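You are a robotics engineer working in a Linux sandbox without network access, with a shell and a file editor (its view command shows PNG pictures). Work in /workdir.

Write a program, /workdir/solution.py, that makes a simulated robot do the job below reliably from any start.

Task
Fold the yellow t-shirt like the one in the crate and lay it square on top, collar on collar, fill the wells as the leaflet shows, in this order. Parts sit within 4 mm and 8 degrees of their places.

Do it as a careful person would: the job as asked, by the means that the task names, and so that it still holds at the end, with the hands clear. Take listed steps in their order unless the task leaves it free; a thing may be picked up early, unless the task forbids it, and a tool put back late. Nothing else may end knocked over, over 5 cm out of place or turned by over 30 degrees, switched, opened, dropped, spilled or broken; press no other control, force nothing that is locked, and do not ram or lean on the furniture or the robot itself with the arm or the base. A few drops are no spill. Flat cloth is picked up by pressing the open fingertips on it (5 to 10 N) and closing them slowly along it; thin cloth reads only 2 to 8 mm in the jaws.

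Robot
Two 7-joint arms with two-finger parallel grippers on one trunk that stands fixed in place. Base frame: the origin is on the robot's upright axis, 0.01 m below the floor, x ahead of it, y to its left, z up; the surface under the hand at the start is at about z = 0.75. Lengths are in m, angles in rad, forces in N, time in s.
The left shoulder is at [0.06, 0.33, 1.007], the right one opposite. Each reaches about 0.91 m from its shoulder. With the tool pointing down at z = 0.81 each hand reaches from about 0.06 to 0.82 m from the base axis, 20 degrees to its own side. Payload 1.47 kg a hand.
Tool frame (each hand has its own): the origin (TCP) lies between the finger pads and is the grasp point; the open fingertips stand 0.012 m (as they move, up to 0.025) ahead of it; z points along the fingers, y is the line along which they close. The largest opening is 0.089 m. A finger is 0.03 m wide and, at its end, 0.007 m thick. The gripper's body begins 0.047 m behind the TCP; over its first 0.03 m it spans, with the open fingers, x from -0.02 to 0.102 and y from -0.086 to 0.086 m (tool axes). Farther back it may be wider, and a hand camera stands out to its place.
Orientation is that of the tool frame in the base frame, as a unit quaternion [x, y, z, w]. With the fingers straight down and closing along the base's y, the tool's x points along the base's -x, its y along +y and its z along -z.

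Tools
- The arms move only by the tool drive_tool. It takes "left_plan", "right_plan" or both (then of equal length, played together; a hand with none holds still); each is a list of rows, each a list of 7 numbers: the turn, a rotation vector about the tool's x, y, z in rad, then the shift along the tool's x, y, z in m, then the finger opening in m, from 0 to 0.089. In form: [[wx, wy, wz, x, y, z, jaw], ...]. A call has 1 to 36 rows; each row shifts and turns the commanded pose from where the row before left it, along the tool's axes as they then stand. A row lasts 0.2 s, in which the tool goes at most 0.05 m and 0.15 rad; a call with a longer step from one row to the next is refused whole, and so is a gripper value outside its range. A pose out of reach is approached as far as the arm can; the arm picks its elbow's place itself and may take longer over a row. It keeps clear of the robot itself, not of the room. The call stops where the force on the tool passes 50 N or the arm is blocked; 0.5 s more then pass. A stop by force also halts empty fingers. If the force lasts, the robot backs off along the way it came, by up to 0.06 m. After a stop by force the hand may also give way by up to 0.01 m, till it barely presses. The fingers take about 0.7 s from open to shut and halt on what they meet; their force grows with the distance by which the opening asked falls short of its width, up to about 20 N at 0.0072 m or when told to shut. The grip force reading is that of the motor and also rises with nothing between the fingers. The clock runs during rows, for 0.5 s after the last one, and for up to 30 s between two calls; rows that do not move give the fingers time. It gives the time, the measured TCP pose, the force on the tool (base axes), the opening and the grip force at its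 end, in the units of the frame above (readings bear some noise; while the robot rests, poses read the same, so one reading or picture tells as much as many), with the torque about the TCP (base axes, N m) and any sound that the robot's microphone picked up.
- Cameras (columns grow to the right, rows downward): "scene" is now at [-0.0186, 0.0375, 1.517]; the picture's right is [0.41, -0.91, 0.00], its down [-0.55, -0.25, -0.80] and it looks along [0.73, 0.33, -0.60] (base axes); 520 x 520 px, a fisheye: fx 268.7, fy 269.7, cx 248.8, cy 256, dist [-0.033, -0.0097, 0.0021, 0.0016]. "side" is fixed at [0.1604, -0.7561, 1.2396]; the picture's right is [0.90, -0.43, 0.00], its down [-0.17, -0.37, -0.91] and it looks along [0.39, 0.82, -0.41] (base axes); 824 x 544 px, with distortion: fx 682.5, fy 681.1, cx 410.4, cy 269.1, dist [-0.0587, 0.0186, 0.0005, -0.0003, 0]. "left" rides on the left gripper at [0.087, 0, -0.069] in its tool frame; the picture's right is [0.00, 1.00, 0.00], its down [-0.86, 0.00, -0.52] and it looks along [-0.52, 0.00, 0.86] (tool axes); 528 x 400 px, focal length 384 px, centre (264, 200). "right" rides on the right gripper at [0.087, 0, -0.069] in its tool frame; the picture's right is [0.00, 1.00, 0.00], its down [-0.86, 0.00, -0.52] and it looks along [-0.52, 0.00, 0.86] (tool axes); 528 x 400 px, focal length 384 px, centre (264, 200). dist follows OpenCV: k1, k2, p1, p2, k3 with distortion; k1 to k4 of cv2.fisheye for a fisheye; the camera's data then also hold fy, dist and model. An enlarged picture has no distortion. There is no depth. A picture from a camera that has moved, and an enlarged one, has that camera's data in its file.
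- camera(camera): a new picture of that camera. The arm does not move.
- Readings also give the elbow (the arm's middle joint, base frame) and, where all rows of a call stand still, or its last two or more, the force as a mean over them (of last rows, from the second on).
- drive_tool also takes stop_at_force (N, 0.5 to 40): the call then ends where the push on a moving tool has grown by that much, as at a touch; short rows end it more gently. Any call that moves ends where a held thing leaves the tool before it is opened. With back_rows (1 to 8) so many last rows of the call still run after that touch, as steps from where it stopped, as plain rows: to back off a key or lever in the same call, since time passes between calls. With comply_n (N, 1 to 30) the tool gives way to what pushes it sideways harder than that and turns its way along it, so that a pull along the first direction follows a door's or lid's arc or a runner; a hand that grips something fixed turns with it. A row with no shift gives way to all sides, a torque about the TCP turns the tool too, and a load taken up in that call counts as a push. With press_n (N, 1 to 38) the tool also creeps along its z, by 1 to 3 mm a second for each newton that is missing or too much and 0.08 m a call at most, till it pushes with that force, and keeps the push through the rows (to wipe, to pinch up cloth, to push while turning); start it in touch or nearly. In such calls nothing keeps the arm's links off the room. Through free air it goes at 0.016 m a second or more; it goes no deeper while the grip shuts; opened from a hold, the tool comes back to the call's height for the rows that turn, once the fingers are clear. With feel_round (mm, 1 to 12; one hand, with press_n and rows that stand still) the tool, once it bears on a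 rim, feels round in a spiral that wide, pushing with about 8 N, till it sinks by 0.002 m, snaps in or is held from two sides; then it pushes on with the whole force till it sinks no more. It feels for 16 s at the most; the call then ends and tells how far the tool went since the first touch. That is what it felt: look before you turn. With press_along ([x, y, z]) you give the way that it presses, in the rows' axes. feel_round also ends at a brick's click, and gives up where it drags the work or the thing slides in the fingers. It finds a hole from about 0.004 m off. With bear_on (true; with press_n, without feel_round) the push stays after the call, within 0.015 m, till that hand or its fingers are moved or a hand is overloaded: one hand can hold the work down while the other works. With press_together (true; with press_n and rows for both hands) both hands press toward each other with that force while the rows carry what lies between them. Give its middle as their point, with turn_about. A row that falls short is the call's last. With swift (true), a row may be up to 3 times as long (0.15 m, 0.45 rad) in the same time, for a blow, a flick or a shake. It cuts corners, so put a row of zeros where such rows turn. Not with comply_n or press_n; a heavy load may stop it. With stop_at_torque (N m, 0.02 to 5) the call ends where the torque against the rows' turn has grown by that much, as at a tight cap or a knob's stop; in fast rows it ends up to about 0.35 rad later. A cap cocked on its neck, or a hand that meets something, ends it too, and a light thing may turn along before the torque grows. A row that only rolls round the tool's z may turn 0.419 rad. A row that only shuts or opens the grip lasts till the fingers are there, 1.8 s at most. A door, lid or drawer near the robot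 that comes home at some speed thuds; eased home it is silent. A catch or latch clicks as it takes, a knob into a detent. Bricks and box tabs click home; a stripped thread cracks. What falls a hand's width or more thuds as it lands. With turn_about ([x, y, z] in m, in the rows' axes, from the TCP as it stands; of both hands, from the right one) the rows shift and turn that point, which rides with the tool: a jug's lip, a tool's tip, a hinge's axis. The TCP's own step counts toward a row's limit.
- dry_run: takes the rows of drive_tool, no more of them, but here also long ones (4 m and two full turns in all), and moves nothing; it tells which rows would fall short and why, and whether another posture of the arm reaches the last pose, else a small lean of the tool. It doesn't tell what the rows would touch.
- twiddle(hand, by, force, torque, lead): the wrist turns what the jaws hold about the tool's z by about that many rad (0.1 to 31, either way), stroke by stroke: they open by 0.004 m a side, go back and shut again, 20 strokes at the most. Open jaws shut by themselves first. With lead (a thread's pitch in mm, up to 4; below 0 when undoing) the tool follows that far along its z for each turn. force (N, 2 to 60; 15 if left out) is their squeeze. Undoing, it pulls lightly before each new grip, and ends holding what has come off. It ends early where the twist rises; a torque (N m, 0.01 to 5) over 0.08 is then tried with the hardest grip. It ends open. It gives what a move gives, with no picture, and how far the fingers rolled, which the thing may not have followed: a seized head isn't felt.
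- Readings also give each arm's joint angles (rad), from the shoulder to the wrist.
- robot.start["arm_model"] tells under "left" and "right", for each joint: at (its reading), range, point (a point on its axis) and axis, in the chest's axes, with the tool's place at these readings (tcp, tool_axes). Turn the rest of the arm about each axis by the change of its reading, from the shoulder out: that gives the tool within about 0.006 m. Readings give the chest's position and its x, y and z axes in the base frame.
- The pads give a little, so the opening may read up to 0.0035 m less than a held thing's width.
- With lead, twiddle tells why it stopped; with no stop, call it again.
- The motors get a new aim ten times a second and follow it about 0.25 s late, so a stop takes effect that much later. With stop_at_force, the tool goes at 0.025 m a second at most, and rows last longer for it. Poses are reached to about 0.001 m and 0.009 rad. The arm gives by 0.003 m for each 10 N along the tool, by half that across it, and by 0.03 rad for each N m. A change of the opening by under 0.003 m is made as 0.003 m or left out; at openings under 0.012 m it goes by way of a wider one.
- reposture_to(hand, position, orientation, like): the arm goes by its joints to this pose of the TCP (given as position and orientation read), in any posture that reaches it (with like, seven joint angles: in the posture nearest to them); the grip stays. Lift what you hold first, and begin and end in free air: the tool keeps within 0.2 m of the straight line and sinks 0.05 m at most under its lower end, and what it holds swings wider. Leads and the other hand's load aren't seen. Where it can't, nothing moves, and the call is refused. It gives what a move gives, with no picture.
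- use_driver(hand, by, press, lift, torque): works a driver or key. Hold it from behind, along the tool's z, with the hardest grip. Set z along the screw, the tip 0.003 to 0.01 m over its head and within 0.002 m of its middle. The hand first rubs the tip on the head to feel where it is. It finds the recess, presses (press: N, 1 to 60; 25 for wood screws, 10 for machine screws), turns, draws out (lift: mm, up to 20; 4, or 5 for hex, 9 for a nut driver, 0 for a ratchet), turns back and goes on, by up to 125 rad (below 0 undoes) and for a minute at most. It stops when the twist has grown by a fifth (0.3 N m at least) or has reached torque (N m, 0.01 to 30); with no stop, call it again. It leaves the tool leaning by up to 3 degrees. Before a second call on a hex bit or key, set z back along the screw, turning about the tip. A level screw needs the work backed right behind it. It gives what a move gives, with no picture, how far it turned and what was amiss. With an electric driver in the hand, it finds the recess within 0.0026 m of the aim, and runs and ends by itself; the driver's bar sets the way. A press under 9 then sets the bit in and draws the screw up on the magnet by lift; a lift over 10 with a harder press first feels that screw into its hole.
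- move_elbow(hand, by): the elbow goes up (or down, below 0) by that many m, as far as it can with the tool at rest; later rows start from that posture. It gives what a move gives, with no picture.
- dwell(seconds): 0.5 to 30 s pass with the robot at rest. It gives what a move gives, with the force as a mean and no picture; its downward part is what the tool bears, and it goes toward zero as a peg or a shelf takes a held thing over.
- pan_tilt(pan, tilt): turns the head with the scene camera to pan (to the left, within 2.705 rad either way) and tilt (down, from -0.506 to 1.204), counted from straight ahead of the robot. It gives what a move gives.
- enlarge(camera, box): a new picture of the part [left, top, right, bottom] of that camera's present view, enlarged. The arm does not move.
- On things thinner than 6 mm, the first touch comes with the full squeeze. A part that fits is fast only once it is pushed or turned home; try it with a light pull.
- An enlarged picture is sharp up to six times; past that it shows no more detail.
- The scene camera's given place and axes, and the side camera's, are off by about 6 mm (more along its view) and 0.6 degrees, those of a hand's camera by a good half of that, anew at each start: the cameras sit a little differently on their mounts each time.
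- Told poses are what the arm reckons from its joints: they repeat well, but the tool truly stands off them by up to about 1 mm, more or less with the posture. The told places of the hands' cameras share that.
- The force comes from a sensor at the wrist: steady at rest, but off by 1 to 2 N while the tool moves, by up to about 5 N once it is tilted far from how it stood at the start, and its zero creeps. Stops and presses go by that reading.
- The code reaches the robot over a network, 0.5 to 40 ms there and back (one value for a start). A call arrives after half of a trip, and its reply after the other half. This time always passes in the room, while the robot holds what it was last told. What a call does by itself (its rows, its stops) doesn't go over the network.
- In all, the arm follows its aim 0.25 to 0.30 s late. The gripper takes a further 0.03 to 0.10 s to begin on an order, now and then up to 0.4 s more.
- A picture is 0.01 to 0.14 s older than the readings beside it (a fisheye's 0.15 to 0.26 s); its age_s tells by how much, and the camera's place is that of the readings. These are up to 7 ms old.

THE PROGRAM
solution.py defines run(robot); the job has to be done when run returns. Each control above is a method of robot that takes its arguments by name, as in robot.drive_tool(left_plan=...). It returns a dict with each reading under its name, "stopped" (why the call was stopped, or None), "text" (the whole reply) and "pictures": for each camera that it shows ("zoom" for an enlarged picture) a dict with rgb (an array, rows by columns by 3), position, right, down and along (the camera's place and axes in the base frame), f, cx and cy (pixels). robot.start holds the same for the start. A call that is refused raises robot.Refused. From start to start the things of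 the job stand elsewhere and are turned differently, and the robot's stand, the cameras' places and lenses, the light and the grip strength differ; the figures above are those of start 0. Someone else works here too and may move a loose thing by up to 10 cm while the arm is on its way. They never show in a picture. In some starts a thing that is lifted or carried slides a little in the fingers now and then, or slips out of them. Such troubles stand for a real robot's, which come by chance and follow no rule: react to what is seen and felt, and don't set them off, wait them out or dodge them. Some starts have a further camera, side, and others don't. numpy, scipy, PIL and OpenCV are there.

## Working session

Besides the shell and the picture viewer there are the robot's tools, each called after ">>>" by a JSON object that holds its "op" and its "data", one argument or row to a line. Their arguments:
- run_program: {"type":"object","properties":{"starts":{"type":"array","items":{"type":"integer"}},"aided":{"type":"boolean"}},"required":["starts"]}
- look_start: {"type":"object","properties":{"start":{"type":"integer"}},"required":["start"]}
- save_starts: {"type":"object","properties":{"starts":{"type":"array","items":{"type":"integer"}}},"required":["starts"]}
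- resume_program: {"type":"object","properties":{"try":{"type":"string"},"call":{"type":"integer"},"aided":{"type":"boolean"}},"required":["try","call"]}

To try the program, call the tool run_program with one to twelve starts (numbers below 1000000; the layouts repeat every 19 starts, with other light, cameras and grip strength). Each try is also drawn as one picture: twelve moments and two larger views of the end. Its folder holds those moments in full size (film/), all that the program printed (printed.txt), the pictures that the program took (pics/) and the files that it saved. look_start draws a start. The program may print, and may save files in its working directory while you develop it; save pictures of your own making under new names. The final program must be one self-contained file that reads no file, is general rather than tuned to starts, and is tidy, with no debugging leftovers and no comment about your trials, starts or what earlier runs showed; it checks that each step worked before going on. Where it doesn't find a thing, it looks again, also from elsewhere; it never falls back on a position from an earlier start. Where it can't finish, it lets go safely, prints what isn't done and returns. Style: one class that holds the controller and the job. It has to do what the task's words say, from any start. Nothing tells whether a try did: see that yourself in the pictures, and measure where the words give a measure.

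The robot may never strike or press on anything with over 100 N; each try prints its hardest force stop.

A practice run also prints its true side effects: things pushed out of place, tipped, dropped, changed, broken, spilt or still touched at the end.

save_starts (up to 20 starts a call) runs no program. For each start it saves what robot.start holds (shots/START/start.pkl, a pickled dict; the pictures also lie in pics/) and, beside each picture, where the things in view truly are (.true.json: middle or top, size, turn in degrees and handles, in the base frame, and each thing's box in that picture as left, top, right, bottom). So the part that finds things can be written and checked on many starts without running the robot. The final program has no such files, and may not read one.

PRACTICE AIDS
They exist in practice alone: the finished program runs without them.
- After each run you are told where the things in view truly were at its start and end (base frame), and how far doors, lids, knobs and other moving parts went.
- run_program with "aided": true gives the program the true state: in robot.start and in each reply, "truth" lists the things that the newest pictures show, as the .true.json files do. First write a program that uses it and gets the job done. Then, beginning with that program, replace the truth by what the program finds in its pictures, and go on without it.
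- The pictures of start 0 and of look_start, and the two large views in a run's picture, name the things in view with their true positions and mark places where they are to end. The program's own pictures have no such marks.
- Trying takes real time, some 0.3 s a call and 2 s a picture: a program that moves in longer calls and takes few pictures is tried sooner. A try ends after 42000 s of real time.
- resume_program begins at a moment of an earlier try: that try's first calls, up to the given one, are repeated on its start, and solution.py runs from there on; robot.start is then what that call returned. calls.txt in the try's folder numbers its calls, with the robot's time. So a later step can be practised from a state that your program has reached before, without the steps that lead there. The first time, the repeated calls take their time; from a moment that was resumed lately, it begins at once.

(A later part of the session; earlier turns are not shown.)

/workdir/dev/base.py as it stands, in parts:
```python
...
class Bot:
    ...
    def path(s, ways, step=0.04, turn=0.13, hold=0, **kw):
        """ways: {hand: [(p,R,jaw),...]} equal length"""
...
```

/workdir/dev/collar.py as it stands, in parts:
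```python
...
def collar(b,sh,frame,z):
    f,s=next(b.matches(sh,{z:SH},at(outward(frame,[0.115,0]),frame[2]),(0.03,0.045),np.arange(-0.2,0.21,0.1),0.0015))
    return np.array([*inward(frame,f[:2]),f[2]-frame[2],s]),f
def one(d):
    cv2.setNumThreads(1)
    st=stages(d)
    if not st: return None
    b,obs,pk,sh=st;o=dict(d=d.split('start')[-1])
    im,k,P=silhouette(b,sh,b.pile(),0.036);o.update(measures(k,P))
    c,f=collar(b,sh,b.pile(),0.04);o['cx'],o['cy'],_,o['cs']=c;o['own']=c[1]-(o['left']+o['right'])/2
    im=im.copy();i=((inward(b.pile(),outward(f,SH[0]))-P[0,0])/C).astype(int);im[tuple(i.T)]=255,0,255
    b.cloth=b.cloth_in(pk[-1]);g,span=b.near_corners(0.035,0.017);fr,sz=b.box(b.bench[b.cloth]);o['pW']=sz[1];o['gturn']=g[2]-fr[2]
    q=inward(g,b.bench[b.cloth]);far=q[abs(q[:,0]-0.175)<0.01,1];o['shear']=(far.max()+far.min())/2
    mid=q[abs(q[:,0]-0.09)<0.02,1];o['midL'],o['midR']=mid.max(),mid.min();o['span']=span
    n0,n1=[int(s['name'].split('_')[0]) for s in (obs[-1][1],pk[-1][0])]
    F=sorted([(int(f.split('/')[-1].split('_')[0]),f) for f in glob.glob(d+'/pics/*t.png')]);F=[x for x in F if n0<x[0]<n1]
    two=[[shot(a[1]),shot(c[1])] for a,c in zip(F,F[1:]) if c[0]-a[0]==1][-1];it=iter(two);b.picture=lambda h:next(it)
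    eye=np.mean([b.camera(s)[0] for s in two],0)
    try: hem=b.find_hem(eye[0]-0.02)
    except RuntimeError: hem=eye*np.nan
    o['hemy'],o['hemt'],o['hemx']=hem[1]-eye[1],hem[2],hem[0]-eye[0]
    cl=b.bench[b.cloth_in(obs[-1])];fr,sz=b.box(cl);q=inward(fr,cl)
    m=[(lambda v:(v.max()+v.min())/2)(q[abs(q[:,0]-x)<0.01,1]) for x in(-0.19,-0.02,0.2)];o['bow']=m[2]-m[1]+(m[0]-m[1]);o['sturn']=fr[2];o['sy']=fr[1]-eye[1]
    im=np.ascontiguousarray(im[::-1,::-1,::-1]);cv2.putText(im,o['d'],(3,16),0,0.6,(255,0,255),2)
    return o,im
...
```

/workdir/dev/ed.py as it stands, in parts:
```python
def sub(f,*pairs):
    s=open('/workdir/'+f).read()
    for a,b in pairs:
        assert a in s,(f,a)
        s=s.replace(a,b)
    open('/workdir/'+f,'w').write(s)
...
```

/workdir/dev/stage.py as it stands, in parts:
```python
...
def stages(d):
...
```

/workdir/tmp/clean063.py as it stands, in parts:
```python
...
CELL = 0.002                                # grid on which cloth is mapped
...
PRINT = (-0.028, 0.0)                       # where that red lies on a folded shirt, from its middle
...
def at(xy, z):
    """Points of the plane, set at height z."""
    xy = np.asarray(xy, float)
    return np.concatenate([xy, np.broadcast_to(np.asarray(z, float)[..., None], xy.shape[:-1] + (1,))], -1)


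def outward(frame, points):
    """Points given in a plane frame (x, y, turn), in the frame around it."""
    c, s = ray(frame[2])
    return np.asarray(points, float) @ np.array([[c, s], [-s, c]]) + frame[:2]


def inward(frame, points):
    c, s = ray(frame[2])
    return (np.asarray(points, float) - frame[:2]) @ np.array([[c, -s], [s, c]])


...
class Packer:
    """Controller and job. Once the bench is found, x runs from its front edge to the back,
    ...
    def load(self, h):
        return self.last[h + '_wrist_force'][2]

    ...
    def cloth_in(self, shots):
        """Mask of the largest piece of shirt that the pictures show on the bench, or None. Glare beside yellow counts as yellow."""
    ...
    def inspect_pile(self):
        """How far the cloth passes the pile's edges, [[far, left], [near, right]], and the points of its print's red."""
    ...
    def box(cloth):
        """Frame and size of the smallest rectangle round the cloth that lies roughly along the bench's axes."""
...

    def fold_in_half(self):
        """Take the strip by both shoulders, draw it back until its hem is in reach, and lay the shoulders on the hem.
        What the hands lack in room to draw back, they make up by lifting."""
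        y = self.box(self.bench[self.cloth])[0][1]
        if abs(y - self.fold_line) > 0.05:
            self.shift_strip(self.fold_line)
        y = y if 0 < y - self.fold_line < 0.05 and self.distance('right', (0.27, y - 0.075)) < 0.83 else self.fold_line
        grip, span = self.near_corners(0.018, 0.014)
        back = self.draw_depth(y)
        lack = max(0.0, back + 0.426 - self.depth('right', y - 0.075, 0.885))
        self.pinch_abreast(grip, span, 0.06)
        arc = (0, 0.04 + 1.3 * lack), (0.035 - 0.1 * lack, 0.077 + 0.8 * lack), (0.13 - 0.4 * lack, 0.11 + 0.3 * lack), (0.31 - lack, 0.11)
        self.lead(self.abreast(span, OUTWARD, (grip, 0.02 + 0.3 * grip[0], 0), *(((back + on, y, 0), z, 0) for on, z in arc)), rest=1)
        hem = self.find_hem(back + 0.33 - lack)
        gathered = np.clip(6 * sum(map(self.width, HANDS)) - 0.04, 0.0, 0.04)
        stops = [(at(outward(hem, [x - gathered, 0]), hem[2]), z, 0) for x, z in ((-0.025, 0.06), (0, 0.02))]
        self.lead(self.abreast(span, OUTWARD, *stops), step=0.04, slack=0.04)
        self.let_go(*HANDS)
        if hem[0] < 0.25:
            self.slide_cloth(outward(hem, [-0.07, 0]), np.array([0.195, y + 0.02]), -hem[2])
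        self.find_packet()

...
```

View /workdir/tmp/a.png

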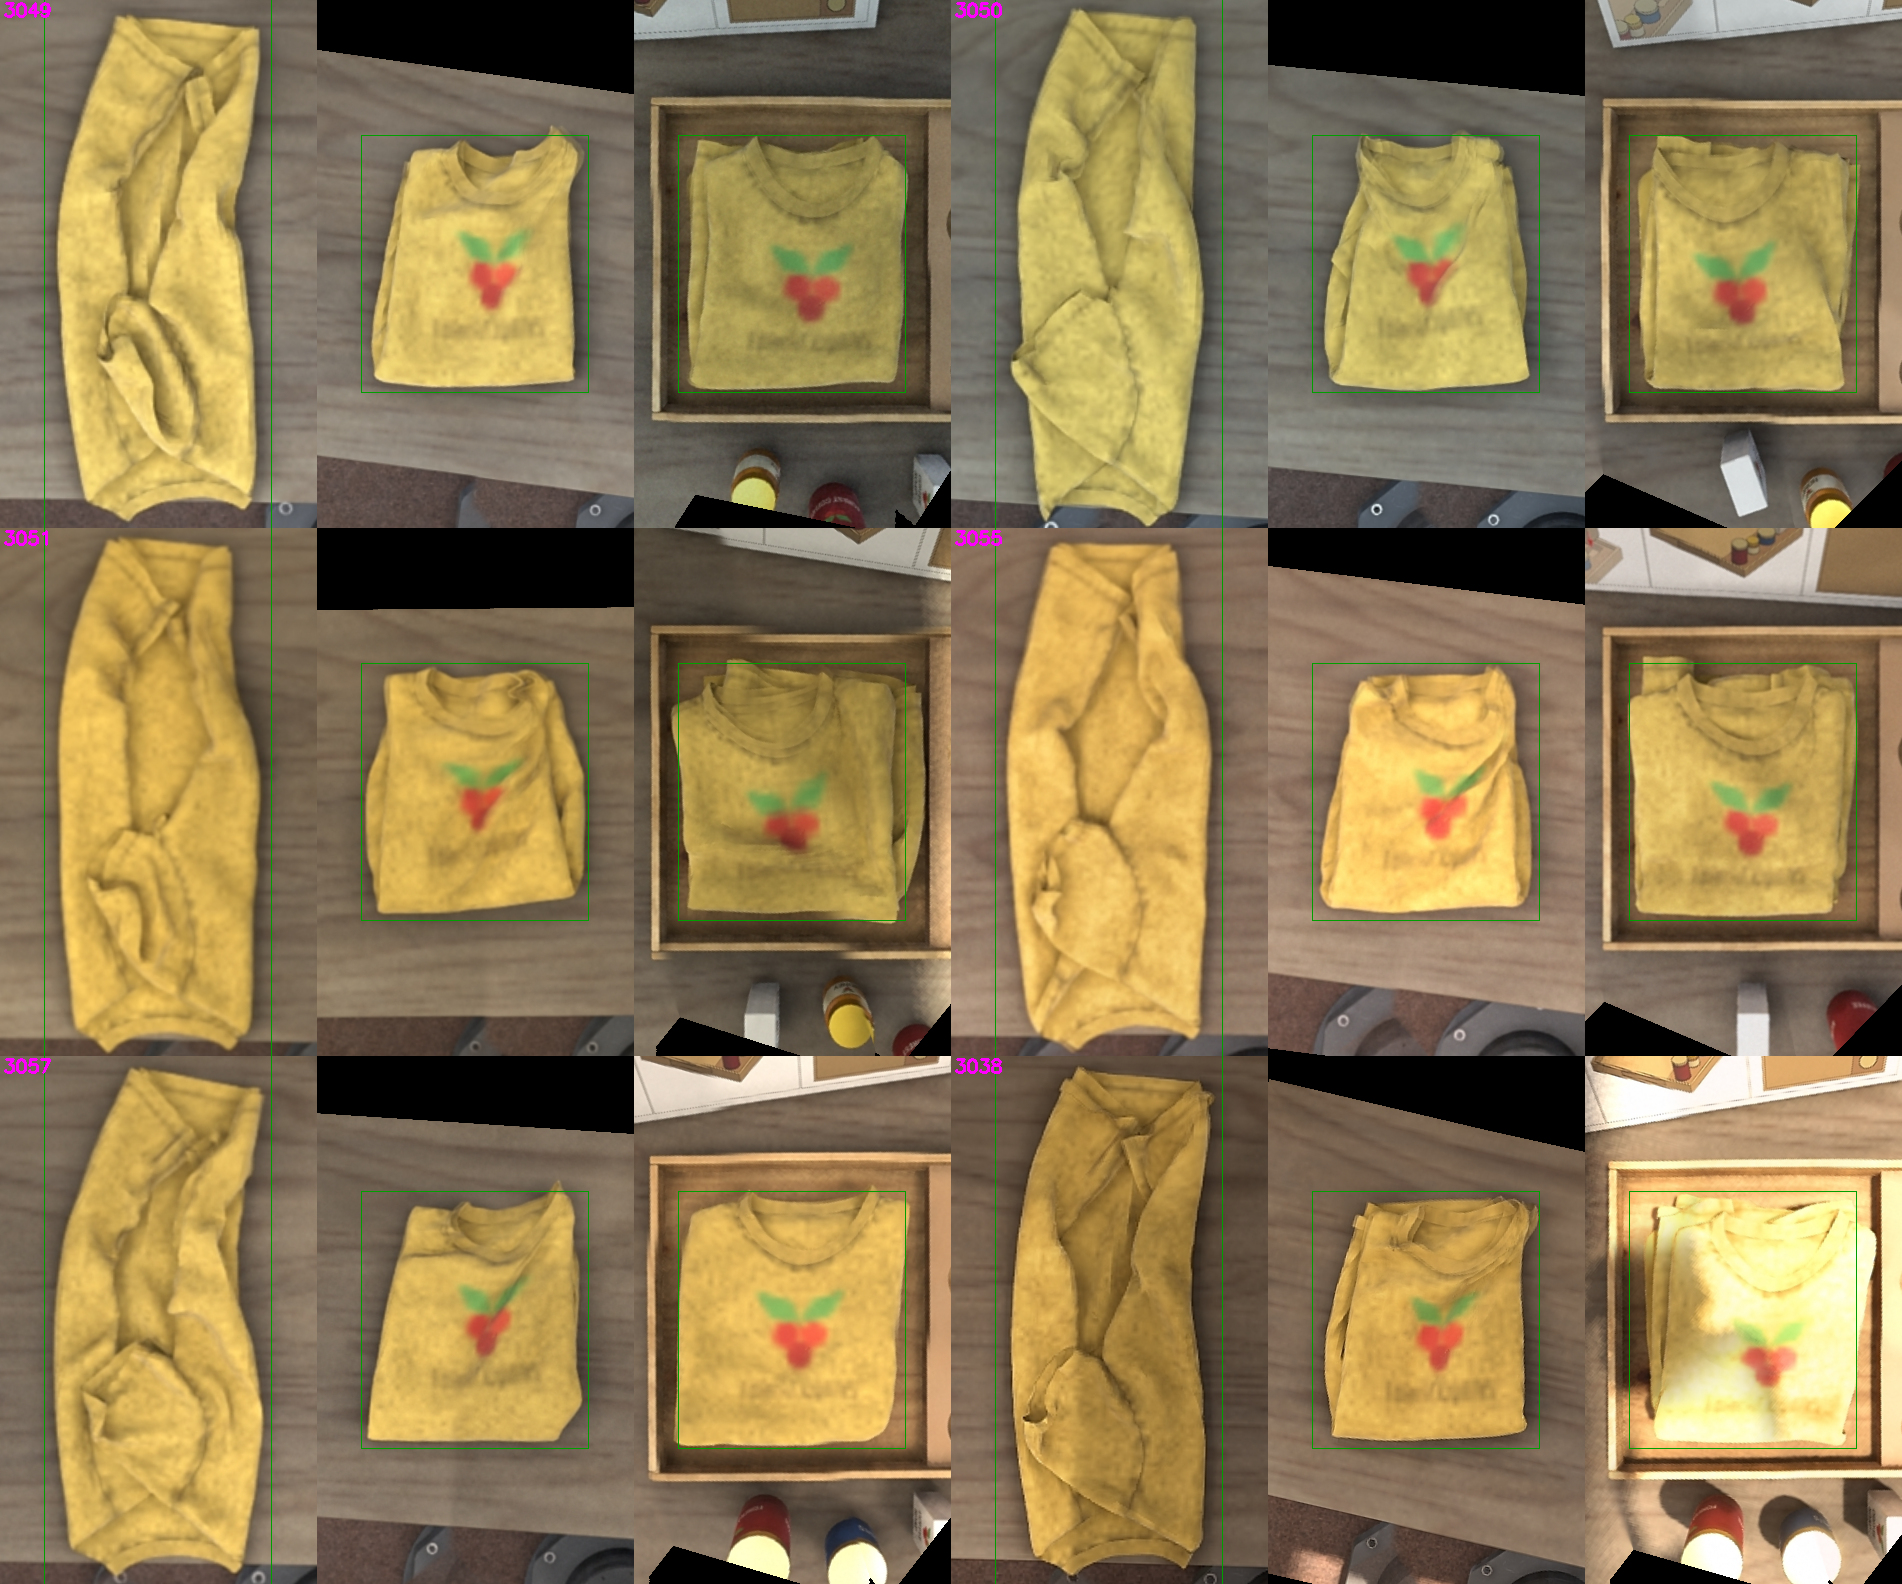

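```bash
cd /workdir && sed -i 's/(lambda v:(v.max()+v.min())\/2)/(lambda v:(v.max()+v.min())\/2 if len(v) else np.nan)/' dev/collar.py && timeout 570 python dev/collar.py '060_*,061_*,062_*,063_*' 12
```

```text
             W   own    cy    cx    cs    pW gturn shear  midL  midR  hemy  hemt   bow sturn    sy
 3012 10   232    13    15   111   251   214   -36   -11   107  -112   -18   -36   -11     0     6
 3013 11   241     5     5   108   271   219     8    -1   107  -112     8    -0   -17    30     7
 3014 12   228     2     9   121   269   203     3    -3    98  -109    30    46   -18   -40    23
 3015 13   218     1     5   105   242   202   -30    -8   104  -106     2    29   -11  -100     9
 3016 14   226     3    -0   122   245   198    38   -10    97  -107    29    57   -14   -30    34
 3017 15   230     9     1   108   213   210    63    -4    99  -111    27    84    -4     0    38
 3018 16   231    20    23   107   323   210    63    -0    99  -101    25    37    16   -10    19
 3019 17   242     4     4   116   232   218   -35    -2   107  -110    30    32    -8    50    32
 3020 18   244    15    14   115   248   218   -14    -9   106  -112    19    55     0   -50    50
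 3021  0   238   -13    -9   121   182   205   -12    -0    97  -105    32    65   -42    10    19
 3022  1   233    -7    -6   119   323   206     8    -1   103  -108    23    53   -15     0    22
 3023  2   219   -36   -41   128   218   200    42   -14    96  -106    25    62   -38    20    32
 3024  3   240     8     4   108   308   214   -26   -12   100  -110    34    93   -15     0    22
 3025  4   244    11    14    93   249   219    28    -8   106  -117   -30   -47    -0   -20    -8
 3026  5   234    -2    -3   117   282   210   -21    -1   105  -106    28    85     3    40     6
 3027  6   232    19    21   130   183   215   -30    -2   101  -105   -17   -32    -1  -100   -12
 3028  7   225     3     4   113   316   212     7     1   109  -107    16    25     3     0    -9
 3029  8   228    22    21   109   276   200    44    -8    97  -110     0   -11   -11     0     5
 3030  9   244    -2     0   125   264   207   -61    -6   101  -103    15    25    -4   -80    45
 3031 10   230     4     4   120   267   208    32   -11    95  -115   -28   -67    -5   -70     4
 3032 11   227     4     3   113   203   206    57   -14    96  -112   -11   -11    -9   -30    20
 3033 12   240    15    14   114   277   214    -3    -4   102  -113   -10   -22   -13   -50    18
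 3034 13   210     8     8   106   284   190    11    -8    96  -101   -16   -27   -21   -20     3
 3035 14   229    -3    -6   114   296   213    11    -5   105  -114    14    50    -7     0    12
 3036 15   226    13    14   118   225   199     6    -0   100  -105    27    60     3   -20    34
 3037 16   230     5    10   121   251   210   -62     3   103   -99     4    -1     3    20    11
 3039 18   234    -7    -8   122   231   200   -26    -5    97   -93    26    15    -4     0    19
 3040  0   216   -12   -10   100   228   198   -37    -4    97   -95    -5   -22   -20    50    26
 3041  1   237    -9   -16   107   246   197   -50    -6   100   -90    44    65   -18    10    18
 3042  2   225     4    -1   106   253   195    14     1    91   -99    27    28    -9    10    20
 3043  3   237   -10   -17   117   285   196     2   -15    96   -97    38   108    -8   110    38
 3044  4   232    11     6   109   302   201    10    -9    96  -100   -11   -45   nan    20    14
 3045  5   230     4     3   115   345   196   -82    -2    91   -90    -1   -22    -9     0    11
 3046  6   235   -13   -17   120   260   203    14   -10    96  -101    24    31   -21    20    35
 3047  7   207    -6   -17   108   257   186    50   -23    91   -96     3    17    -6   -40    19
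 3038 17   221   -17   -33   101   301   188     9   -14    96   -96    15    57   -35    30    26
 3048  8   235    16    12    98   267   207    31    -6    98  -108    12    33    -1    20    17
 3049  9   213   -19   -24   111   237   186    22   -15    90   -94    41    73   -43     0    24
 3050 10   212    19    14   109   183   188     4   -12    94   -98    11    -3    -9    70     7
 3051 11   243    24    18   106   248   204    72   -10   100  -111    19    -6    -3    20    27
 3052 12   217    -1    -6   108   271   194   -13   -11    91   -92     7    -6   -22    40    24
 3053 13   232    10     6   108   283   200    13    -2    96  -101   -15   -36    -0     0     5
 3054 14   236    10     5   114   271   203    -3    -9    98  -105    26    43     7   -40    42
 3055 15   219    -4    -3   103   292   191    28   -13    86   -99     7    24    -3     0    12
 3056 16   234    17    19   119   233   206     2     2   104  -105    23    42     4     0    17
 3057 17   226    -5    -4   121   278   194    -5   -11    92   -96   -16   -38   -33     0    22
 3058 18   226     3     9   121   267   202   -12    -9    93  -104    10    15   -18     0    26
```

```bash
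cd /workdir && cmp solution.py tmp/clean063.py && echo same && cat > tmp/k5.py <<'E'
import pickle,numpy as np
R=[r for r in pickle.load(open('/workdir/tmp/collar.pkl','rb')) if not np.isnan(r['bow'])]
g=lambda k:np.array([r[k] for r in R])*1000
print('own',g('own').mean().round(1),g('own').std().round(1),'over25',[(r['d'],round(1000*r['own'])) for r in R if abs(r['own'])>0.0235])
print('cy',g('cy').mean().round(1),g('cy').std().round(1))
for k in 'W pW gturn shear midL midR hemy hemt bow sturn sy'.split(): print(k,np.corrcoef(g(k),g('own'))[0,1].round(2),end='; ')
for ks in (['bow'],['bow','hemy'],['bow','hemt'],['bow','hemt','gturn'],['bow','hemt','shear']):
    X=np.stack([g(k) for k in ks]+[1+0*g('own')],1)
    for t in('own','cy'):
        c=np.linalg.lstsq(X,g(t),rcond=None)[0];print('\n',t,ks,c.round(2),'resid',(g(t)-X@c).std().round(1),end='')
E
python tmp/k5.py
```

```text
same
own 2.7 12.0 over25 [('3023', -36), ('3051', 24)]
cy 1.2 13.8
W 0.31; pW 0.39; gturn 0.12; shear 0.31; midL 0.31; midR -0.42; hemy -0.3; hemt -0.36; bow 0.67; sturn -0.25; sy -0.26; 
 own ['bow'] [0.64 9.51] resid 8.9
 cy ['bow'] [0.7  8.67] resid 10.5
 own ['bow', 'hemy'] [ 0.62 -0.15 11.11] resid 8.4
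 cy ['bow', 'hemy'] [ 0.67 -0.21 10.86] resid 9.7
 own ['bow', 'hemt'] [ 0.61 -0.09 11.12] resid 8.2
 cy ['bow', 'hemt'] [ 0.66 -0.12 10.84] resid 9.4
 own ['bow', 'hemt', 'gturn'] [ 0.61 -0.09  0.04 11.  ] resid 8.1
 cy ['bow', 'hemt', 'gturn'] [ 0.66 -0.12 -0.   10.85] resid 9.4
 own ['bow', 'hemt', 'shear'] [ 0.58 -0.09  0.2  12.19] resid 8.1
 cy ['bow', 'hemt', 'shear'] [ 0.57 -0.12  0.61 14.06] resid 8.8
```

View /workdir/tmp/a.png

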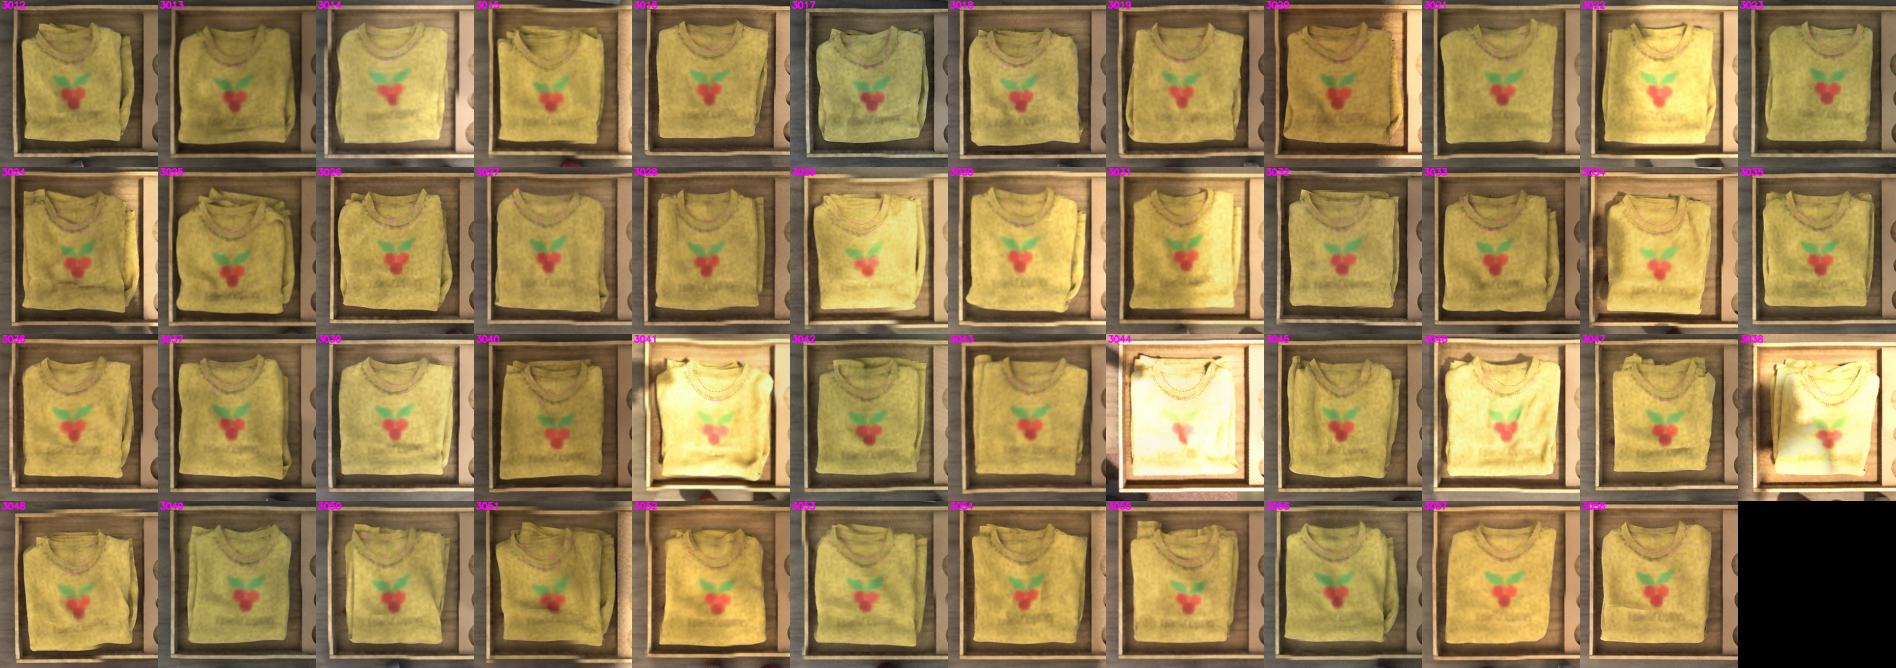

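```bash
cd /workdir && cat > tmp/k6.py <<'E'
import sys
sys.path.insert(0,'/workdir/dev')
from stage import *
Packer.note=lambda *a:None
def one(d):
    cv2.setNumThreads(1)
    st=stages(d)
    if not st: return None
    b,obs,pk,sh=st;it=iter(sh);b.look=lambda *a:next(it)
    over,ber=b.inspect_pile()
    out=[]
    for o in obs[-2:]:
        cl=b.bench[b.cloth_in(o)];x,y=inward(b.box(cl)[0],cl).T
        m=[np.percentile(y[abs(x-r)<0.015],[0,100]).mean() for r in np.linspace(x.min()+0.045,x.max()-0.04,3)]
        out.append(m[0]+m[2]-2*m[1])
    cl=b.bench[b.cloth_in(pk[-1])];sz=b.box(cl)[1]
    return int(d[-4:]),*(1000*np.array([*over.ravel(),*(np.median(ber,0)-PRINT),out[1],len(cl)*CELL**2/np.prod(sz)]))
from multiprocessing import Pool
T=np.array([r for r in Pool(2).map(one,sorted(glob.glob('/workdir/runs/06[23]_*')),1) if r])
np.set_printoptions(precision=0,suppress=True);print('far left near right | print dx dy | bow | fill');print(T);print(T.mean(0),T.std(0))
E
python tmp/k6.py
```

```text
far left near right | print dx dy | bow | fill
[[3036.   -3.    4.   -5.   -1.    4.   12.    5.  936.]
 [3037.   -1.    8.   -1.   -3.    8.   10.    2.  903.]
 [3039.   -5.    2.  -11.    5.    8.    0.    1.  904.]
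 [3040.   -9.   -2.    1.   -9.  -10.   -8.  -20.  942.]
 [3041.  -11.   -2.    3.   17.   -4.   -8.  -14.  925.]
 [3042.   -3.   -6.  -11.    3.   -4.    0.   -6.  931.]
 [3043.    1.    2.   -9.   11.    7.   -6.   -7.  933.]
 [3044.   -5.   -2.  -13.   -3.   -2.    6.    8.  928.]
 [3045.   -1.    2.   -1.    1.    4.    2.  -10.  893.]
 [3046.   -3.   -0.   -9.    9.    2.  -11.  -25.  947.]
 [3047.    5.  -14.  -13.   -1.   -4.  -12.   -6.  954.]
 [3038.    7.   -6.   -9.   -1.  -14.  -20.  -38.  968.]
 [3048.  -15.    2.   11.    9.  -14.    0.    1.  938.]
 [3049.   -5.  -10.   -7.   -1.    0.  -18.  -40.  940.]
 [3050.   -5.  -10.   -5.   -3.   -4.    2.  -11.  930.]
 [3051.    1.    4.   -3.   13.   -8.    0.   -1.  946.]
 [3052.  -11.   -8.    1.   -1.   -8.  -12.  -22.  909.]
 [3053.   -3.    4.    1.   11.   -2.    4.   -0.  940.]
 [3054.   -3.   -0.   -5.    9.    0.    4.    8.  932.]
 [3055.    3.   -2.   -7.   -3.   -8.   -6.   -2.  928.]
 [3056.    1.    6.   -9.    3.    6.   12.    3.  934.]
 [3057.    1.    2.   -5.   -1.    8.   -8.  -37.  926.]
 [3058.   -1.    6.   -7.   -7.    8.    4.  -20.  907.]]
[3047.   -3.   -1.   -5.    3.   -1.   -2.  -10.  930.] [ 7.  5.  6.  6.  7.  7.  9. 14. 17.]
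```

```bash
cd /workdir && cat > tmp/e.py <<'E'
import sys;sys.path.insert(0,'/workdir/dev')
from ed import *
sub('src/45_cloth.py',('''    def fold_in_half(self):
''','''    def bow(self):
        """How far the strip's hem lies to the left of the line through its shoulders and its middle."""
        cloth = self.bench[self.cloth]
        x, y = inward(self.box(cloth)[0], cloth).T
        shoulders, middle, hem = (np.percentile(y[abs(x - row) < 0.015], [0, 100]).mean()
                                  for row in np.linspace(x.min() + 0.045, x.max() - 0.04, 3))
        return hem - 2 * middle + shoulders

    def fold_in_half(self):
'''),('''they make up by lifting."""''','''they make up by lifting. A bowed strip will straighten as it is
        carried, so the shoulders go to where the hem will then be."""'''),
('''        stops = [(at(outward(hem, [x - gathered, 0]), hem[2]), z, 0) for x, z in ((-0.025, 0.06), (0, 0.02))]
''','''        aside = np.clip(-0.013 - self.bow(), -0.017, 0.022)
        stops = [(at(outward(hem, [x - gathered, aside]), hem[2]), z, 0) for x, z in ((-0.021, 0.06), (0.004, 0.02))]
'''))
E
python tmp/e.py && sh mk.sh && python dev/strip.py && diff tmp/clean063.py solution.py; cp solution.py tmp/clean064.py
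cat > tmp/k7.py <<'E'
import sys
sys.path.insert(0,'/workdir/dev')
from stage import *
for s in (3049,3051):
    b,obs,pk,sh=stages('/workdir/runs/063_start%d'%s);b.cloth=b.cloth_in(obs[-1]);print(b.bow())
E
python tmp/k7.py
```

```text
1718 lines, widest 149
1520a1521,1528
>     def bow(self):
>         """How far the strip's hem lies to the left of the line through its shoulders and its middle."""
>         cloth = self.bench[self.cloth]
>         x, y = inward(self.box(cloth)[0], cloth).T
>         shoulders, middle, hem = (np.percentile(y[abs(x - row) < 0.015], [0, 100]).mean()
>                                   for row in np.linspace(x.min() + 0.045, x.max() - 0.04, 3))
>         return hem - 2 * middle + shoulders
> 
1523c1531,1532
<         What the hands lack in room to draw back, they make up by lifting."""
---
>         What the hands lack in room to draw back, they make up by lifting. A bowed strip will straighten as it is
>         carried, so the shoulders go to where the hem will then be."""
1536c1545,1546
<         stops = [(at(outward(hem, [x - gathered, 0]), hem[2]), z, 0) for x, z in ((-0.025, 0.06), (0, 0.02))]
---
>         aside = np.clip(-0.013 - self.bow(), -0.017, 0.022)
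>         stops = [(at(outward(hem, [x - gathered, aside]), hem[2]), z, 0) for x, z in ((-0.021, 0.06), (0.004, 0.02))]
-0.04000000000000005
-0.001219785340293253
```

```bash
cd /workdir && cmp solution.py tmp/clean064.py && echo same && ls runs | tail -2
```

```text
same
063_start3057
063_start3058
```

>>> {"op": "run_program", "data": {
  "starts": [3059,3060,3061,3062,3063,3064,3065,3066,3067,3068,3069,3070]
}}

```text
start 3059: the program ran to its end; ended at 832 s after 557 calls; force stops 0; side effects: none; picture: runs/064_start3059/film.png
truly, at the start (base frame, m): yellow t-shirt middle [0.575, 0.616, 0.77], its own corners (two of the hem, then the upper outer ends) [[0.525, 0.583, 0.749], [0.542, 0.634, 0.746], [0.591, 0.585, 0.745], [0.545, 0.759, 0.751]], the middle of its top edge [0.606, 0.661, 0.746], 21% lying open; coffee tin middle [0.452, -0.128, 0.791], turned -78.0 degrees; honey jar middle [0.466, 0.191, 0.776], turned 127.0 degrees; nut tin middle [0.476, -0.235, 0.772], turned -69.0 degrees; soap carton middle [0.588, -0.36, 0.779], turned -87.0 degrees; gift crate middle [0.676, -0.042, 0.762], turned -85.0 degrees; folded yellow t-shirt middle [0.669, 0.007, 0.762], turned -85.0 degrees
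truly, at the end (base frame, m): yellow t-shirt middle [0.658, 0.009, 0.785], its own corners (two of the hem, then the upper outer ends) [[0.765, 0.056, 0.783], [0.76, -0.004, 0.781], [0.684, 0.08, 0.782], [0.669, -0.034, 0.79]], the middle of its top edge [0.77, 0.012, 0.779], 27% lying open; coffee tin middle [0.582, -0.182, 0.799], turned -78.0 degrees; honey jar middle [0.654, -0.175, 0.784], turned 98.0 degrees; nut tin middle [0.724, -0.168, 0.78], turned -24.0 degrees; soap carton middle [0.797, -0.162, 0.787], turned 6.0 degrees
The crate is packed.

start 3060: the program ran to its end; ended at 1018 s after 650 calls; force stops 0; side effects: none; picture: runs/064_start3060/film.png
truly, at the start (base frame, m): yellow t-shirt middle [0.558, 0.772, 0.775], its own corners (two of the hem, then the upper outer ends) [[0.511, 0.736, 0.755], [0.525, 0.788, 0.751], [0.576, 0.743, 0.75], [0.52, 0.913, 0.756]], the middle of its top edge [0.587, 0.82, 0.751], 20% lying open; coffee tin middle [0.46, 0.071, 0.796], turned -86.0 degrees; honey jar middle [0.518, 0.491, 0.781], turned -10.0 degrees; nut tin middle [0.436, -0.067, 0.777], turned 78.0 degrees; soap carton middle [0.466, 0.167, 0.784], turned -174.0 degrees; gift crate middle [0.66, 0.201, 0.767], turned -85.0 degrees; folded yellow t-shirt middle [0.653, 0.251, 0.767], turned -85.0 degrees
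truly, at the end (base frame, m): yellow t-shirt middle [0.642, 0.245, 0.79], its own corners (two of the hem, then the upper outer ends) [[0.766, 0.299, 0.785], [0.731, 0.233, 0.79], [0.685, 0.302, 0.789], [0.653, 0.204, 0.8]], the middle of its top edge [0.758, 0.257, 0.793], 26% lying open; coffee tin middle [0.56, 0.059, 0.804], turned -87.0 degrees; honey jar middle [0.633, 0.065, 0.789], turned -56.0 degrees; nut tin middle [0.704, 0.069, 0.785], turned 107.0 degrees; soap carton middle [0.776, 0.076, 0.792], turned -175.0 degrees
The crate is packed.

start 3061: the program ran to its end; ended at 1208 s after 859 calls; force stops 0; side effects: none; picture: runs/064_start3061/film.png
truly, at the start (base frame, m): yellow t-shirt middle [0.602, 0.453, 0.775], its own corners (two of the hem, then the upper outer ends) [[0.548, 0.427, 0.754], [0.572, 0.476, 0.75], [0.614, 0.421, 0.75], [0.593, 0.599, 0.756]], the middle of its top edge [0.64, 0.494, 0.75], 20% lying open; coffee tin middle [0.542, -0.255, 0.796], turned 74.0 degrees; honey jar middle [0.542, 0.045, 0.781], turned -117.0 degrees; nut tin middle [0.546, -0.37, 0.777], turned -167.0 degrees; soap carton middle [0.532, -0.102, 0.784], turned -70.0 degrees; folded yellow t-shirt middle [0.753, -0.125, 0.767], turned -89.0 degrees; gift crate middle [0.757, -0.174, 0.767], turned -89.0 degrees
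truly, at the end (base frame, m): yellow t-shirt middle [0.719, -0.12, 0.793], its own corners (two of the hem, then the upper outer ends) [[0.841, -0.095, 0.789], [0.824, -0.13, 0.794], [0.712, -0.121, 0.787], [0.742, -0.13, 0.796]], the middle of its top edge [0.816, -0.137, 0.804], 27% lying open; coffee tin middle [0.625, -0.301, 0.804], turned 57.0 degrees; honey jar middle [0.698, -0.3, 0.789], turned -145.0 degrees; nut tin middle [0.771, -0.297, 0.785], turned -163.0 degrees; soap carton middle [0.844, -0.294, 0.792], turned 2.0 degrees
Trying again: stopped in row 5 (right hand): the held thing left the tool; the commanded pose is now the measured one
Trying again: stopped in row 6 (right hand): the held thing left the tool; the commanded pose is now the measured one
Trying again: stopped in row 6 (right hand): the held thing left the tool; the commanded pose is now the measured one
The crate is packed.

start 3062: the program ran to its end; ended at 910 s after 594 calls; force stops 0; side effects: none; picture: runs/064_start3062/film.png
truly, at the start (base frame, m): yellow t-shirt middle [0.744, 0.413, 0.759], its own corners (two of the hem, then the upper outer ends) [[0.687, 0.395, 0.738], [0.718, 0.439, 0.734], [0.75, 0.378, 0.733], [0.757, 0.558, 0.739]], the middle of its top edge [0.787, 0.447, 0.734], 20% lying open; coffee tin middle [0.545, -0.289, 0.78], turned 40.0 degrees; honey jar middle [0.542, 0.006, 0.765], turned -80.0 degrees; nut tin middle [0.617, -0.496, 0.76], turned 163.0 degrees; soap carton middle [0.553, -0.129, 0.767], turned -69.0 degrees
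truly, at the end (base frame, m): yellow t-shirt middle [0.717, -0.181, 0.775], its own corners (two of the hem, then the upper outer ends) [[0.812, -0.169, 0.77], [0.787, -0.186, 0.771], [0.724, -0.177, 0.766], [0.727, -0.208, 0.779]], the middle of its top edge [0.834, -0.171, 0.77], 26% lying open; coffee tin middle [0.628, -0.359, 0.788], turned 41.0 degrees; honey jar middle [0.7, -0.359, 0.773], turned -79.0 degrees; nut tin middle [0.772, -0.358, 0.768], turned 179.0 degrees; soap carton middle [0.844, -0.358, 0.775], turned -180.0 degrees
The crate is packed.

start 3063: the program ran to its end; ended at 1362 s after 930 calls; force stops 0; side effects: none; picture: runs/064_start3063/film.png
truly, at the start (base frame, m): yellow t-shirt middle [0.252, 0.736, 0.774], its own corners (two of the hem, then the upper outer ends) [[0.214, 0.69, 0.753], [0.215, 0.744, 0.749], [0.276, 0.712, 0.748], [0.181, 0.864, 0.754]], the middle of its top edge [0.269, 0.789, 0.749], 20% lying open; coffee tin middle [0.815, 0.014, 0.795], turned 116.0 degrees; honey jar middle [0.475, 0.403, 0.78], turned 33.0 degrees; nut tin middle [0.612, 0.112, 0.775], turned 122.0 degrees; soap carton middle [0.434, 0.317, 0.782], turned 46.0 degrees
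truly, at the end (base frame, m): yellow t-shirt middle [0.518, 0.478, 0.765], its own corners (two of the hem, then the upper outer ends) [[0.603, 0.539, 0.766], [0.587, 0.527, 0.761], [0.455, 0.482, 0.764], [0.489, 0.447, 0.76]], the middle of its top edge [0.603, 0.514, 0.785], 21% lying open; coffee tin middle [0.078, 0.802, 0.795], turned -139.0 degrees; honey jar middle [-0.003, 0.839, 0.78], turned 168.0 degrees; nut tin middle [0.232, 0.929, 0.775], turned 179.0 degrees; soap carton middle [0.115, 0.883, 0.782], turned 39.0 degrees
Trying again: the nut tin is not in the fingers
Trying again: the shirt is out of reach
Trying again: the shirt is out of reach
Trying again: the shirt is out of reach
Stopped: the shirt is out of reach
Not packed: shirt, coffee tin, honey jar, nut tin, soap carton

start 3064: the program ran to its end; ended at 904 s after 586 calls; force stops 0; side effects: none; picture: runs/064_start3064/film.png
truly, at the start (base frame, m): yellow t-shirt middle [0.538, 0.395, 0.758], its own corners (two of the hem, then the upper outer ends) [[0.483, 0.374, 0.737], [0.511, 0.419, 0.733], [0.547, 0.361, 0.732], [0.542, 0.541, 0.738]], the middle of its top edge [0.58, 0.431, 0.733], 21% lying open; coffee tin middle [0.506, -0.328, 0.779], turned 65.0 degrees; honey jar middle [0.484, -0.128, 0.764], turned -164.0 degrees; nut tin middle [0.595, -0.529, 0.759], turned 84.0 degrees; soap carton middle [0.477, -0.244, 0.766], turned -68.0 degrees; gift crate middle [0.713, -0.282, 0.749], turned -87.0 degrees; folded yellow t-shirt middle [0.708, -0.233, 0.75], turned -88.0 degrees
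truly, at the end (base frame, m): yellow t-shirt middle [0.697, -0.222, 0.773], its own corners (two of the hem, then the upper outer ends) [[0.787, -0.211, 0.766], [0.784, -0.237, 0.774], [0.705, -0.197, 0.765], [0.72, -0.257, 0.777]], the middle of its top edge [0.814, -0.222, 0.768], 26% lying open; coffee tin middle [0.615, -0.415, 0.787], turned 51.0 degrees; honey jar middle [0.684, -0.41, 0.772], turned 138.0 degrees; nut tin middle [0.757, -0.407, 0.767], turned 84.0 degrees; soap carton middle [0.831, -0.402, 0.774], turned 3.0 degrees
The crate is packed.

start 3065: the program ran to its end; ended at 965 s after 640 calls; force stops 0; side effects: none; picture: runs/064_start3065/film.png
truly, at the start (base frame, m): yellow t-shirt middle [0.707, 0.258, 0.769], its own corners (two of the hem, then the upper outer ends) [[0.65, 0.239, 0.748], [0.679, 0.284, 0.745], [0.714, 0.224, 0.744], [0.714, 0.404, 0.75]], the middle of its top edge [0.749, 0.294, 0.745], 20% lying open; coffee tin middle [0.548, -0.483, 0.79], turned -23.0 degrees; honey jar middle [0.667, -0.151, 0.775], turned -42.0 degrees; nut tin middle [0.555, -0.688, 0.771], turned 153.0 degrees; soap carton middle [0.566, -0.401, 0.778], turned -131.0 degrees; gift crate middle [0.771, -0.444, 0.761], turned -92.0 degrees; folded yellow t-shirt middle [0.769, -0.394, 0.761], turned -92.0 degrees
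truly, at the end (base frame, m): yellow t-shirt middle [0.733, -0.381, 0.784], its own corners (two of the hem, then the upper outer ends) [[0.848, -0.352, 0.787], [0.795, -0.389, 0.793], [0.726, -0.367, 0.783], [0.763, -0.416, 0.788]], the middle of its top edge [0.851, -0.381, 0.784], 26% lying open; coffee tin middle [0.634, -0.567, 0.798], turned -24.0 degrees; honey jar middle [0.706, -0.569, 0.783], turned -72.0 degrees; nut tin middle [0.778, -0.57, 0.779], turned 168.0 degrees; soap carton middle [0.851, -0.572, 0.786], turned 179.0 degrees
Trying again: the fingers do not get a hold on the crate
The crate is packed.

start 3066: the program ran to its end; ended at 744 s after 503 calls; force stops 0; side effects: none; picture: runs/064_start3066/film.png
truly, at the start (base frame, m): yellow t-shirt middle [0.672, 0.414, 0.768], its own corners (two of the hem, then the upper outer ends) [[0.614, 0.402, 0.747], [0.648, 0.443, 0.744], [0.676, 0.38, 0.743], [0.697, 0.558, 0.749]], the middle of its top edge [0.718, 0.445, 0.744], 20% lying open; coffee tin middle [0.489, -0.328, 0.789], turned -93.0 degrees; honey jar middle [0.54, 0.057, 0.774], turned 136.0 degrees; nut tin middle [0.514, -0.475, 0.77], turned -77.0 degrees; soap carton middle [0.506, -0.25, 0.777], turned 104.0 degrees
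truly, at the end (base frame, m): yellow t-shirt middle [0.707, -0.164, 0.782], its own corners (two of the hem, then the upper outer ends) [[0.822, -0.1, 0.796], [0.846, -0.193, 0.779], [0.755, -0.133, 0.775], [0.702, -0.222, 0.789]], the middle of its top edge [0.809, -0.162, 0.784], 29% lying open; coffee tin middle [0.617, -0.343, 0.797], turned -108.0 degrees; honey jar middle [0.688, -0.342, 0.782], turned 106.0 degrees; nut tin middle [0.759, -0.339, 0.778], turned -62.0 degrees; soap carton middle [0.834, -0.335, 0.785], turned -177.0 degrees
The crate is packed.

start 3067: the program ran to its end; ended at 819 s after 564 calls; force stops 0; side effects: none; picture: runs/064_start3067/film.png
truly, at the start (base frame, m): yellow t-shirt middle [0.677, 0.432, 0.768], its own corners (two of the hem, then the upper outer ends) [[0.619, 0.421, 0.747], [0.654, 0.462, 0.743], [0.68, 0.398, 0.742], [0.706, 0.576, 0.748]], the middle of its top edge [0.724, 0.462, 0.743], 20% lying open; coffee tin middle [0.507, -0.034, 0.789], turned 165.0 degrees; honey jar middle [0.474, -0.312, 0.774], turned 176.0 degrees; nut tin middle [0.489, -0.451, 0.769], turned 61.0 degrees; soap carton middle [0.504, -0.11, 0.776], turned -134.0 degrees; folded yellow t-shirt middle [0.704, -0.153, 0.76], turned -92.0 degrees; gift crate middle [0.706, -0.203, 0.759], turned -91.0 degrees
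truly, at the end (base frame, m): yellow t-shirt middle [0.694, -0.156, 0.782], its own corners (two of the hem, then the upper outer ends) [[0.817, -0.1, 0.785], [0.78, -0.188, 0.781], [0.716, -0.131, 0.775], [0.705, -0.187, 0.786]], the middle of its top edge [0.811, -0.167, 0.777], 28% lying open; coffee tin middle [0.595, -0.329, 0.797], turned 110.0 degrees; honey jar middle [0.667, -0.332, 0.782], turned 131.0 degrees; nut tin middle [0.74, -0.334, 0.777], turned 77.0 degrees; soap carton middle [0.813, -0.335, 0.784], turned 179.0 degrees
Trying again: the coffee tin is not where it was
The crate is packed.

start 3068: the program ran to its end; ended at 938 s after 603 calls; force stops 0; side effects: none; picture: runs/064_start3068/film.png
truly, at the start (base frame, m): yellow t-shirt middle [0.637, 0.626, 0.775], its own corners (two of the hem, then the upper outer ends) [[0.583, 0.601, 0.754], [0.608, 0.649, 0.75], [0.648, 0.593, 0.749], [0.632, 0.772, 0.755]], the middle of its top edge [0.676, 0.665, 0.75], 21% lying open; coffee tin middle [0.424, -0.133, 0.796], turned 98.0 degrees; honey jar middle [0.449, 0.153, 0.781], turned 46.0 degrees; nut tin middle [0.531, -0.368, 0.776], turned -81.0 degrees; soap carton middle [0.481, 0.053, 0.783], turned 53.0 degrees
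truly, at the end (base frame, m): yellow t-shirt middle [0.675, -0.026, 0.79], its own corners (two of the hem, then the upper outer ends) [[0.775, -0.016, 0.791], [0.788, -0.073, 0.783], [0.729, 0.031, 0.786], [0.683, -0.096, 0.791]], the middle of its top edge [0.784, -0.043, 0.792], 25% lying open; coffee tin middle [0.562, -0.195, 0.804], turned 34.0 degrees; honey jar middle [0.633, -0.2, 0.789], turned -1.0 degrees; nut tin middle [0.706, -0.206, 0.784], turned -67.0 degrees; soap carton middle [0.779, -0.21, 0.791], turned -4.0 degrees
Trying again: the fingers do not get round the coffee tin
The crate is packed.

start 3069: the program ran to its end; ended at 922 s after 595 calls; force stops 0; side effects: none; picture: runs/064_start3069/film.png
truly, at the start (base frame, m): yellow t-shirt middle [0.598, 0.34, 0.771], its own corners (two of the hem, then the upper outer ends) [[0.54, 0.328, 0.75], [0.575, 0.369, 0.746], [0.601, 0.306, 0.746], [0.625, 0.484, 0.752]], the middle of its top edge [0.645, 0.37, 0.746], 20% lying open; coffee tin middle [0.541, 0.022, 0.792], turned 136.0 degrees; honey jar middle [0.464, -0.098, 0.777], turned 161.0 degrees; nut tin middle [0.53, -0.49, 0.773], turned -131.0 degrees; soap carton middle [0.524, -0.183, 0.78], turned 22.0 degrees; folded yellow t-shirt middle [0.722, -0.176, 0.763], turned -88.0 degrees; gift crate middle [0.727, -0.225, 0.763], turned -87.0 degrees
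truly, at the end (base frame, m): yellow t-shirt middle [0.714, -0.17, 0.786], its own corners (two of the hem, then the upper outer ends) [[0.803, -0.147, 0.782], [0.824, -0.211, 0.785], [0.731, -0.105, 0.782], [0.746, -0.22, 0.791]], the middle of its top edge [0.827, -0.166, 0.78], 27% lying open; coffee tin middle [0.626, -0.361, 0.8], turned 105.0 degrees; honey jar middle [0.697, -0.356, 0.785], turned 133.0 degrees; nut tin middle [0.77, -0.353, 0.781], turned -95.0 degrees; soap carton middle [0.842, -0.351, 0.788], turned 3.0 degrees
Trying again: the nut tin does not go into its well
The crate is packed.

start 3070: the program ran to its end; ended at 1030 s after 669 calls; force stops 0; side effects: none; picture: runs/064_start3070/film.png
truly, at the start (base frame, m): yellow t-shirt middle [0.705, 0.412, 0.767], its own corners (two of the hem, then the upper outer ends) [[0.645, 0.411, 0.746], [0.687, 0.445, 0.743], [0.702, 0.378, 0.742], [0.758, 0.549, 0.748]], the middle of its top edge [0.757, 0.433, 0.743], 20% lying open; coffee tin middle [0.44, -0.295, 0.788], turned 148.0 degrees; honey jar middle [0.51, 0.01, 0.773], turned 116.0 degrees; nut tin middle [0.447, -0.385, 0.769], turned 163.0 degrees; soap carton middle [0.498, -0.098, 0.776], turned 44.0 degrees; folded yellow t-shirt middle [0.703, -0.184, 0.759], turned -94.0 degrees; gift crate middle [0.703, -0.234, 0.759], turned -94.0 degrees
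truly, at the end (base frame, m): yellow t-shirt middle [0.688, -0.19, 0.782], its own corners (two of the hem, then the upper outer ends) [[0.779, -0.179, 0.778], [0.783, -0.223, 0.782], [0.728, -0.151, 0.778], [0.709, -0.244, 0.783]], the middle of its top edge [0.799, -0.204, 0.784], 26% lying open; coffee tin middle [0.587, -0.357, 0.796], turned 134.0 degrees; honey jar middle [0.66, -0.361, 0.781], turned 56.0 degrees; nut tin middle [0.73, -0.365, 0.777], turned 163.0 degrees; soap carton middle [0.804, -0.37, 0.784], turned -4.0 degrees
The crate is packed.
```

```bash
cd /workdir; python dev/collar.py '064_*' 12 | cut -c1-36,62-; python dev/meas.py '064_*' 6 | cut -c1-90,120-
```

```text
             W   own    cy    cx    L  midR  hemy  hemt   bow sturn    sy
 3059  0   215    -0     2   112   34   -93    -1   -11   -10   -30    19
 3060  1   221     1    -2   115   25   -97    11    18   -11    60    25
 3061  2   237   -20   -22    99   25   -94    32    48     4     0    20
 3062  3   213    19    16   118   19   -95    18    18   -16    60    23
 3064  5   220    -5    -0   116   21  -106     6    25    -2   -80     2
 3065  6   236    13    22   110   32  -100   -34   -48     2   -90    -5
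 3066  7   238    -8    -8   101   28  -104    14    29    -2     0     5
 3067  8   232    -4    -3   114   28  -105     1     0    -6    20    27
 3068  9   221    -9   -14   117   16  -102     9     8    -6   -40    50
 3069 10   219    -3     6   112   23  -105   -25   -29     6     0     3
 3070 11   235   -13   -21   106   24  -108    38    93     4   -20    35
          L     W    bL    bW   far  near  left right  fill    oF    oN    oL    oR    sW     pL    pW
 3059   245   215   236   208   123  -122   110  -105   938     7     2     4     3   193    232   200
 3060   250   221   236   207   123  -127   108  -113   909    12     2     7     7   184    223   195
 3061   257   237   231   215   135  -122   117  -120   864    21     5    11    11   184    229   191
 3062   246   213   232   205   126  -120   104  -109   924    12     2     4     4   189    229   190
 3064   250   220   234   213   125  -125   115  -105   904    11     5     4     3   180    219   208
 3065   253   236   237   227   123  -130   127  -109   903    14     2     4     5   198    214   208
 3066   254   239   244   223   133  -121   119  -120   900     7     3     5    11   188    231   199
 3067   244   231   231   221   122  -122   117  -114   936     8     5     7     3   196    238   212
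 3068   247   221   229   201   130  -117   105  -116   883    15     3     5    15   182    234   195
 3069   248   217   236   214   126  -122   116  -101   931    10     2     1     2   184    237   203
 3070   239   235   234   218   115  -124   110  -125   927     2     3    10     7   184    219   206
 mean   248   226   235   214   126  -123   113  -112   911    11     3     6     6   187    228   201
   sd     5     9     4     8     5     3     6     7    22     5     1     3     4     6      8     7
```

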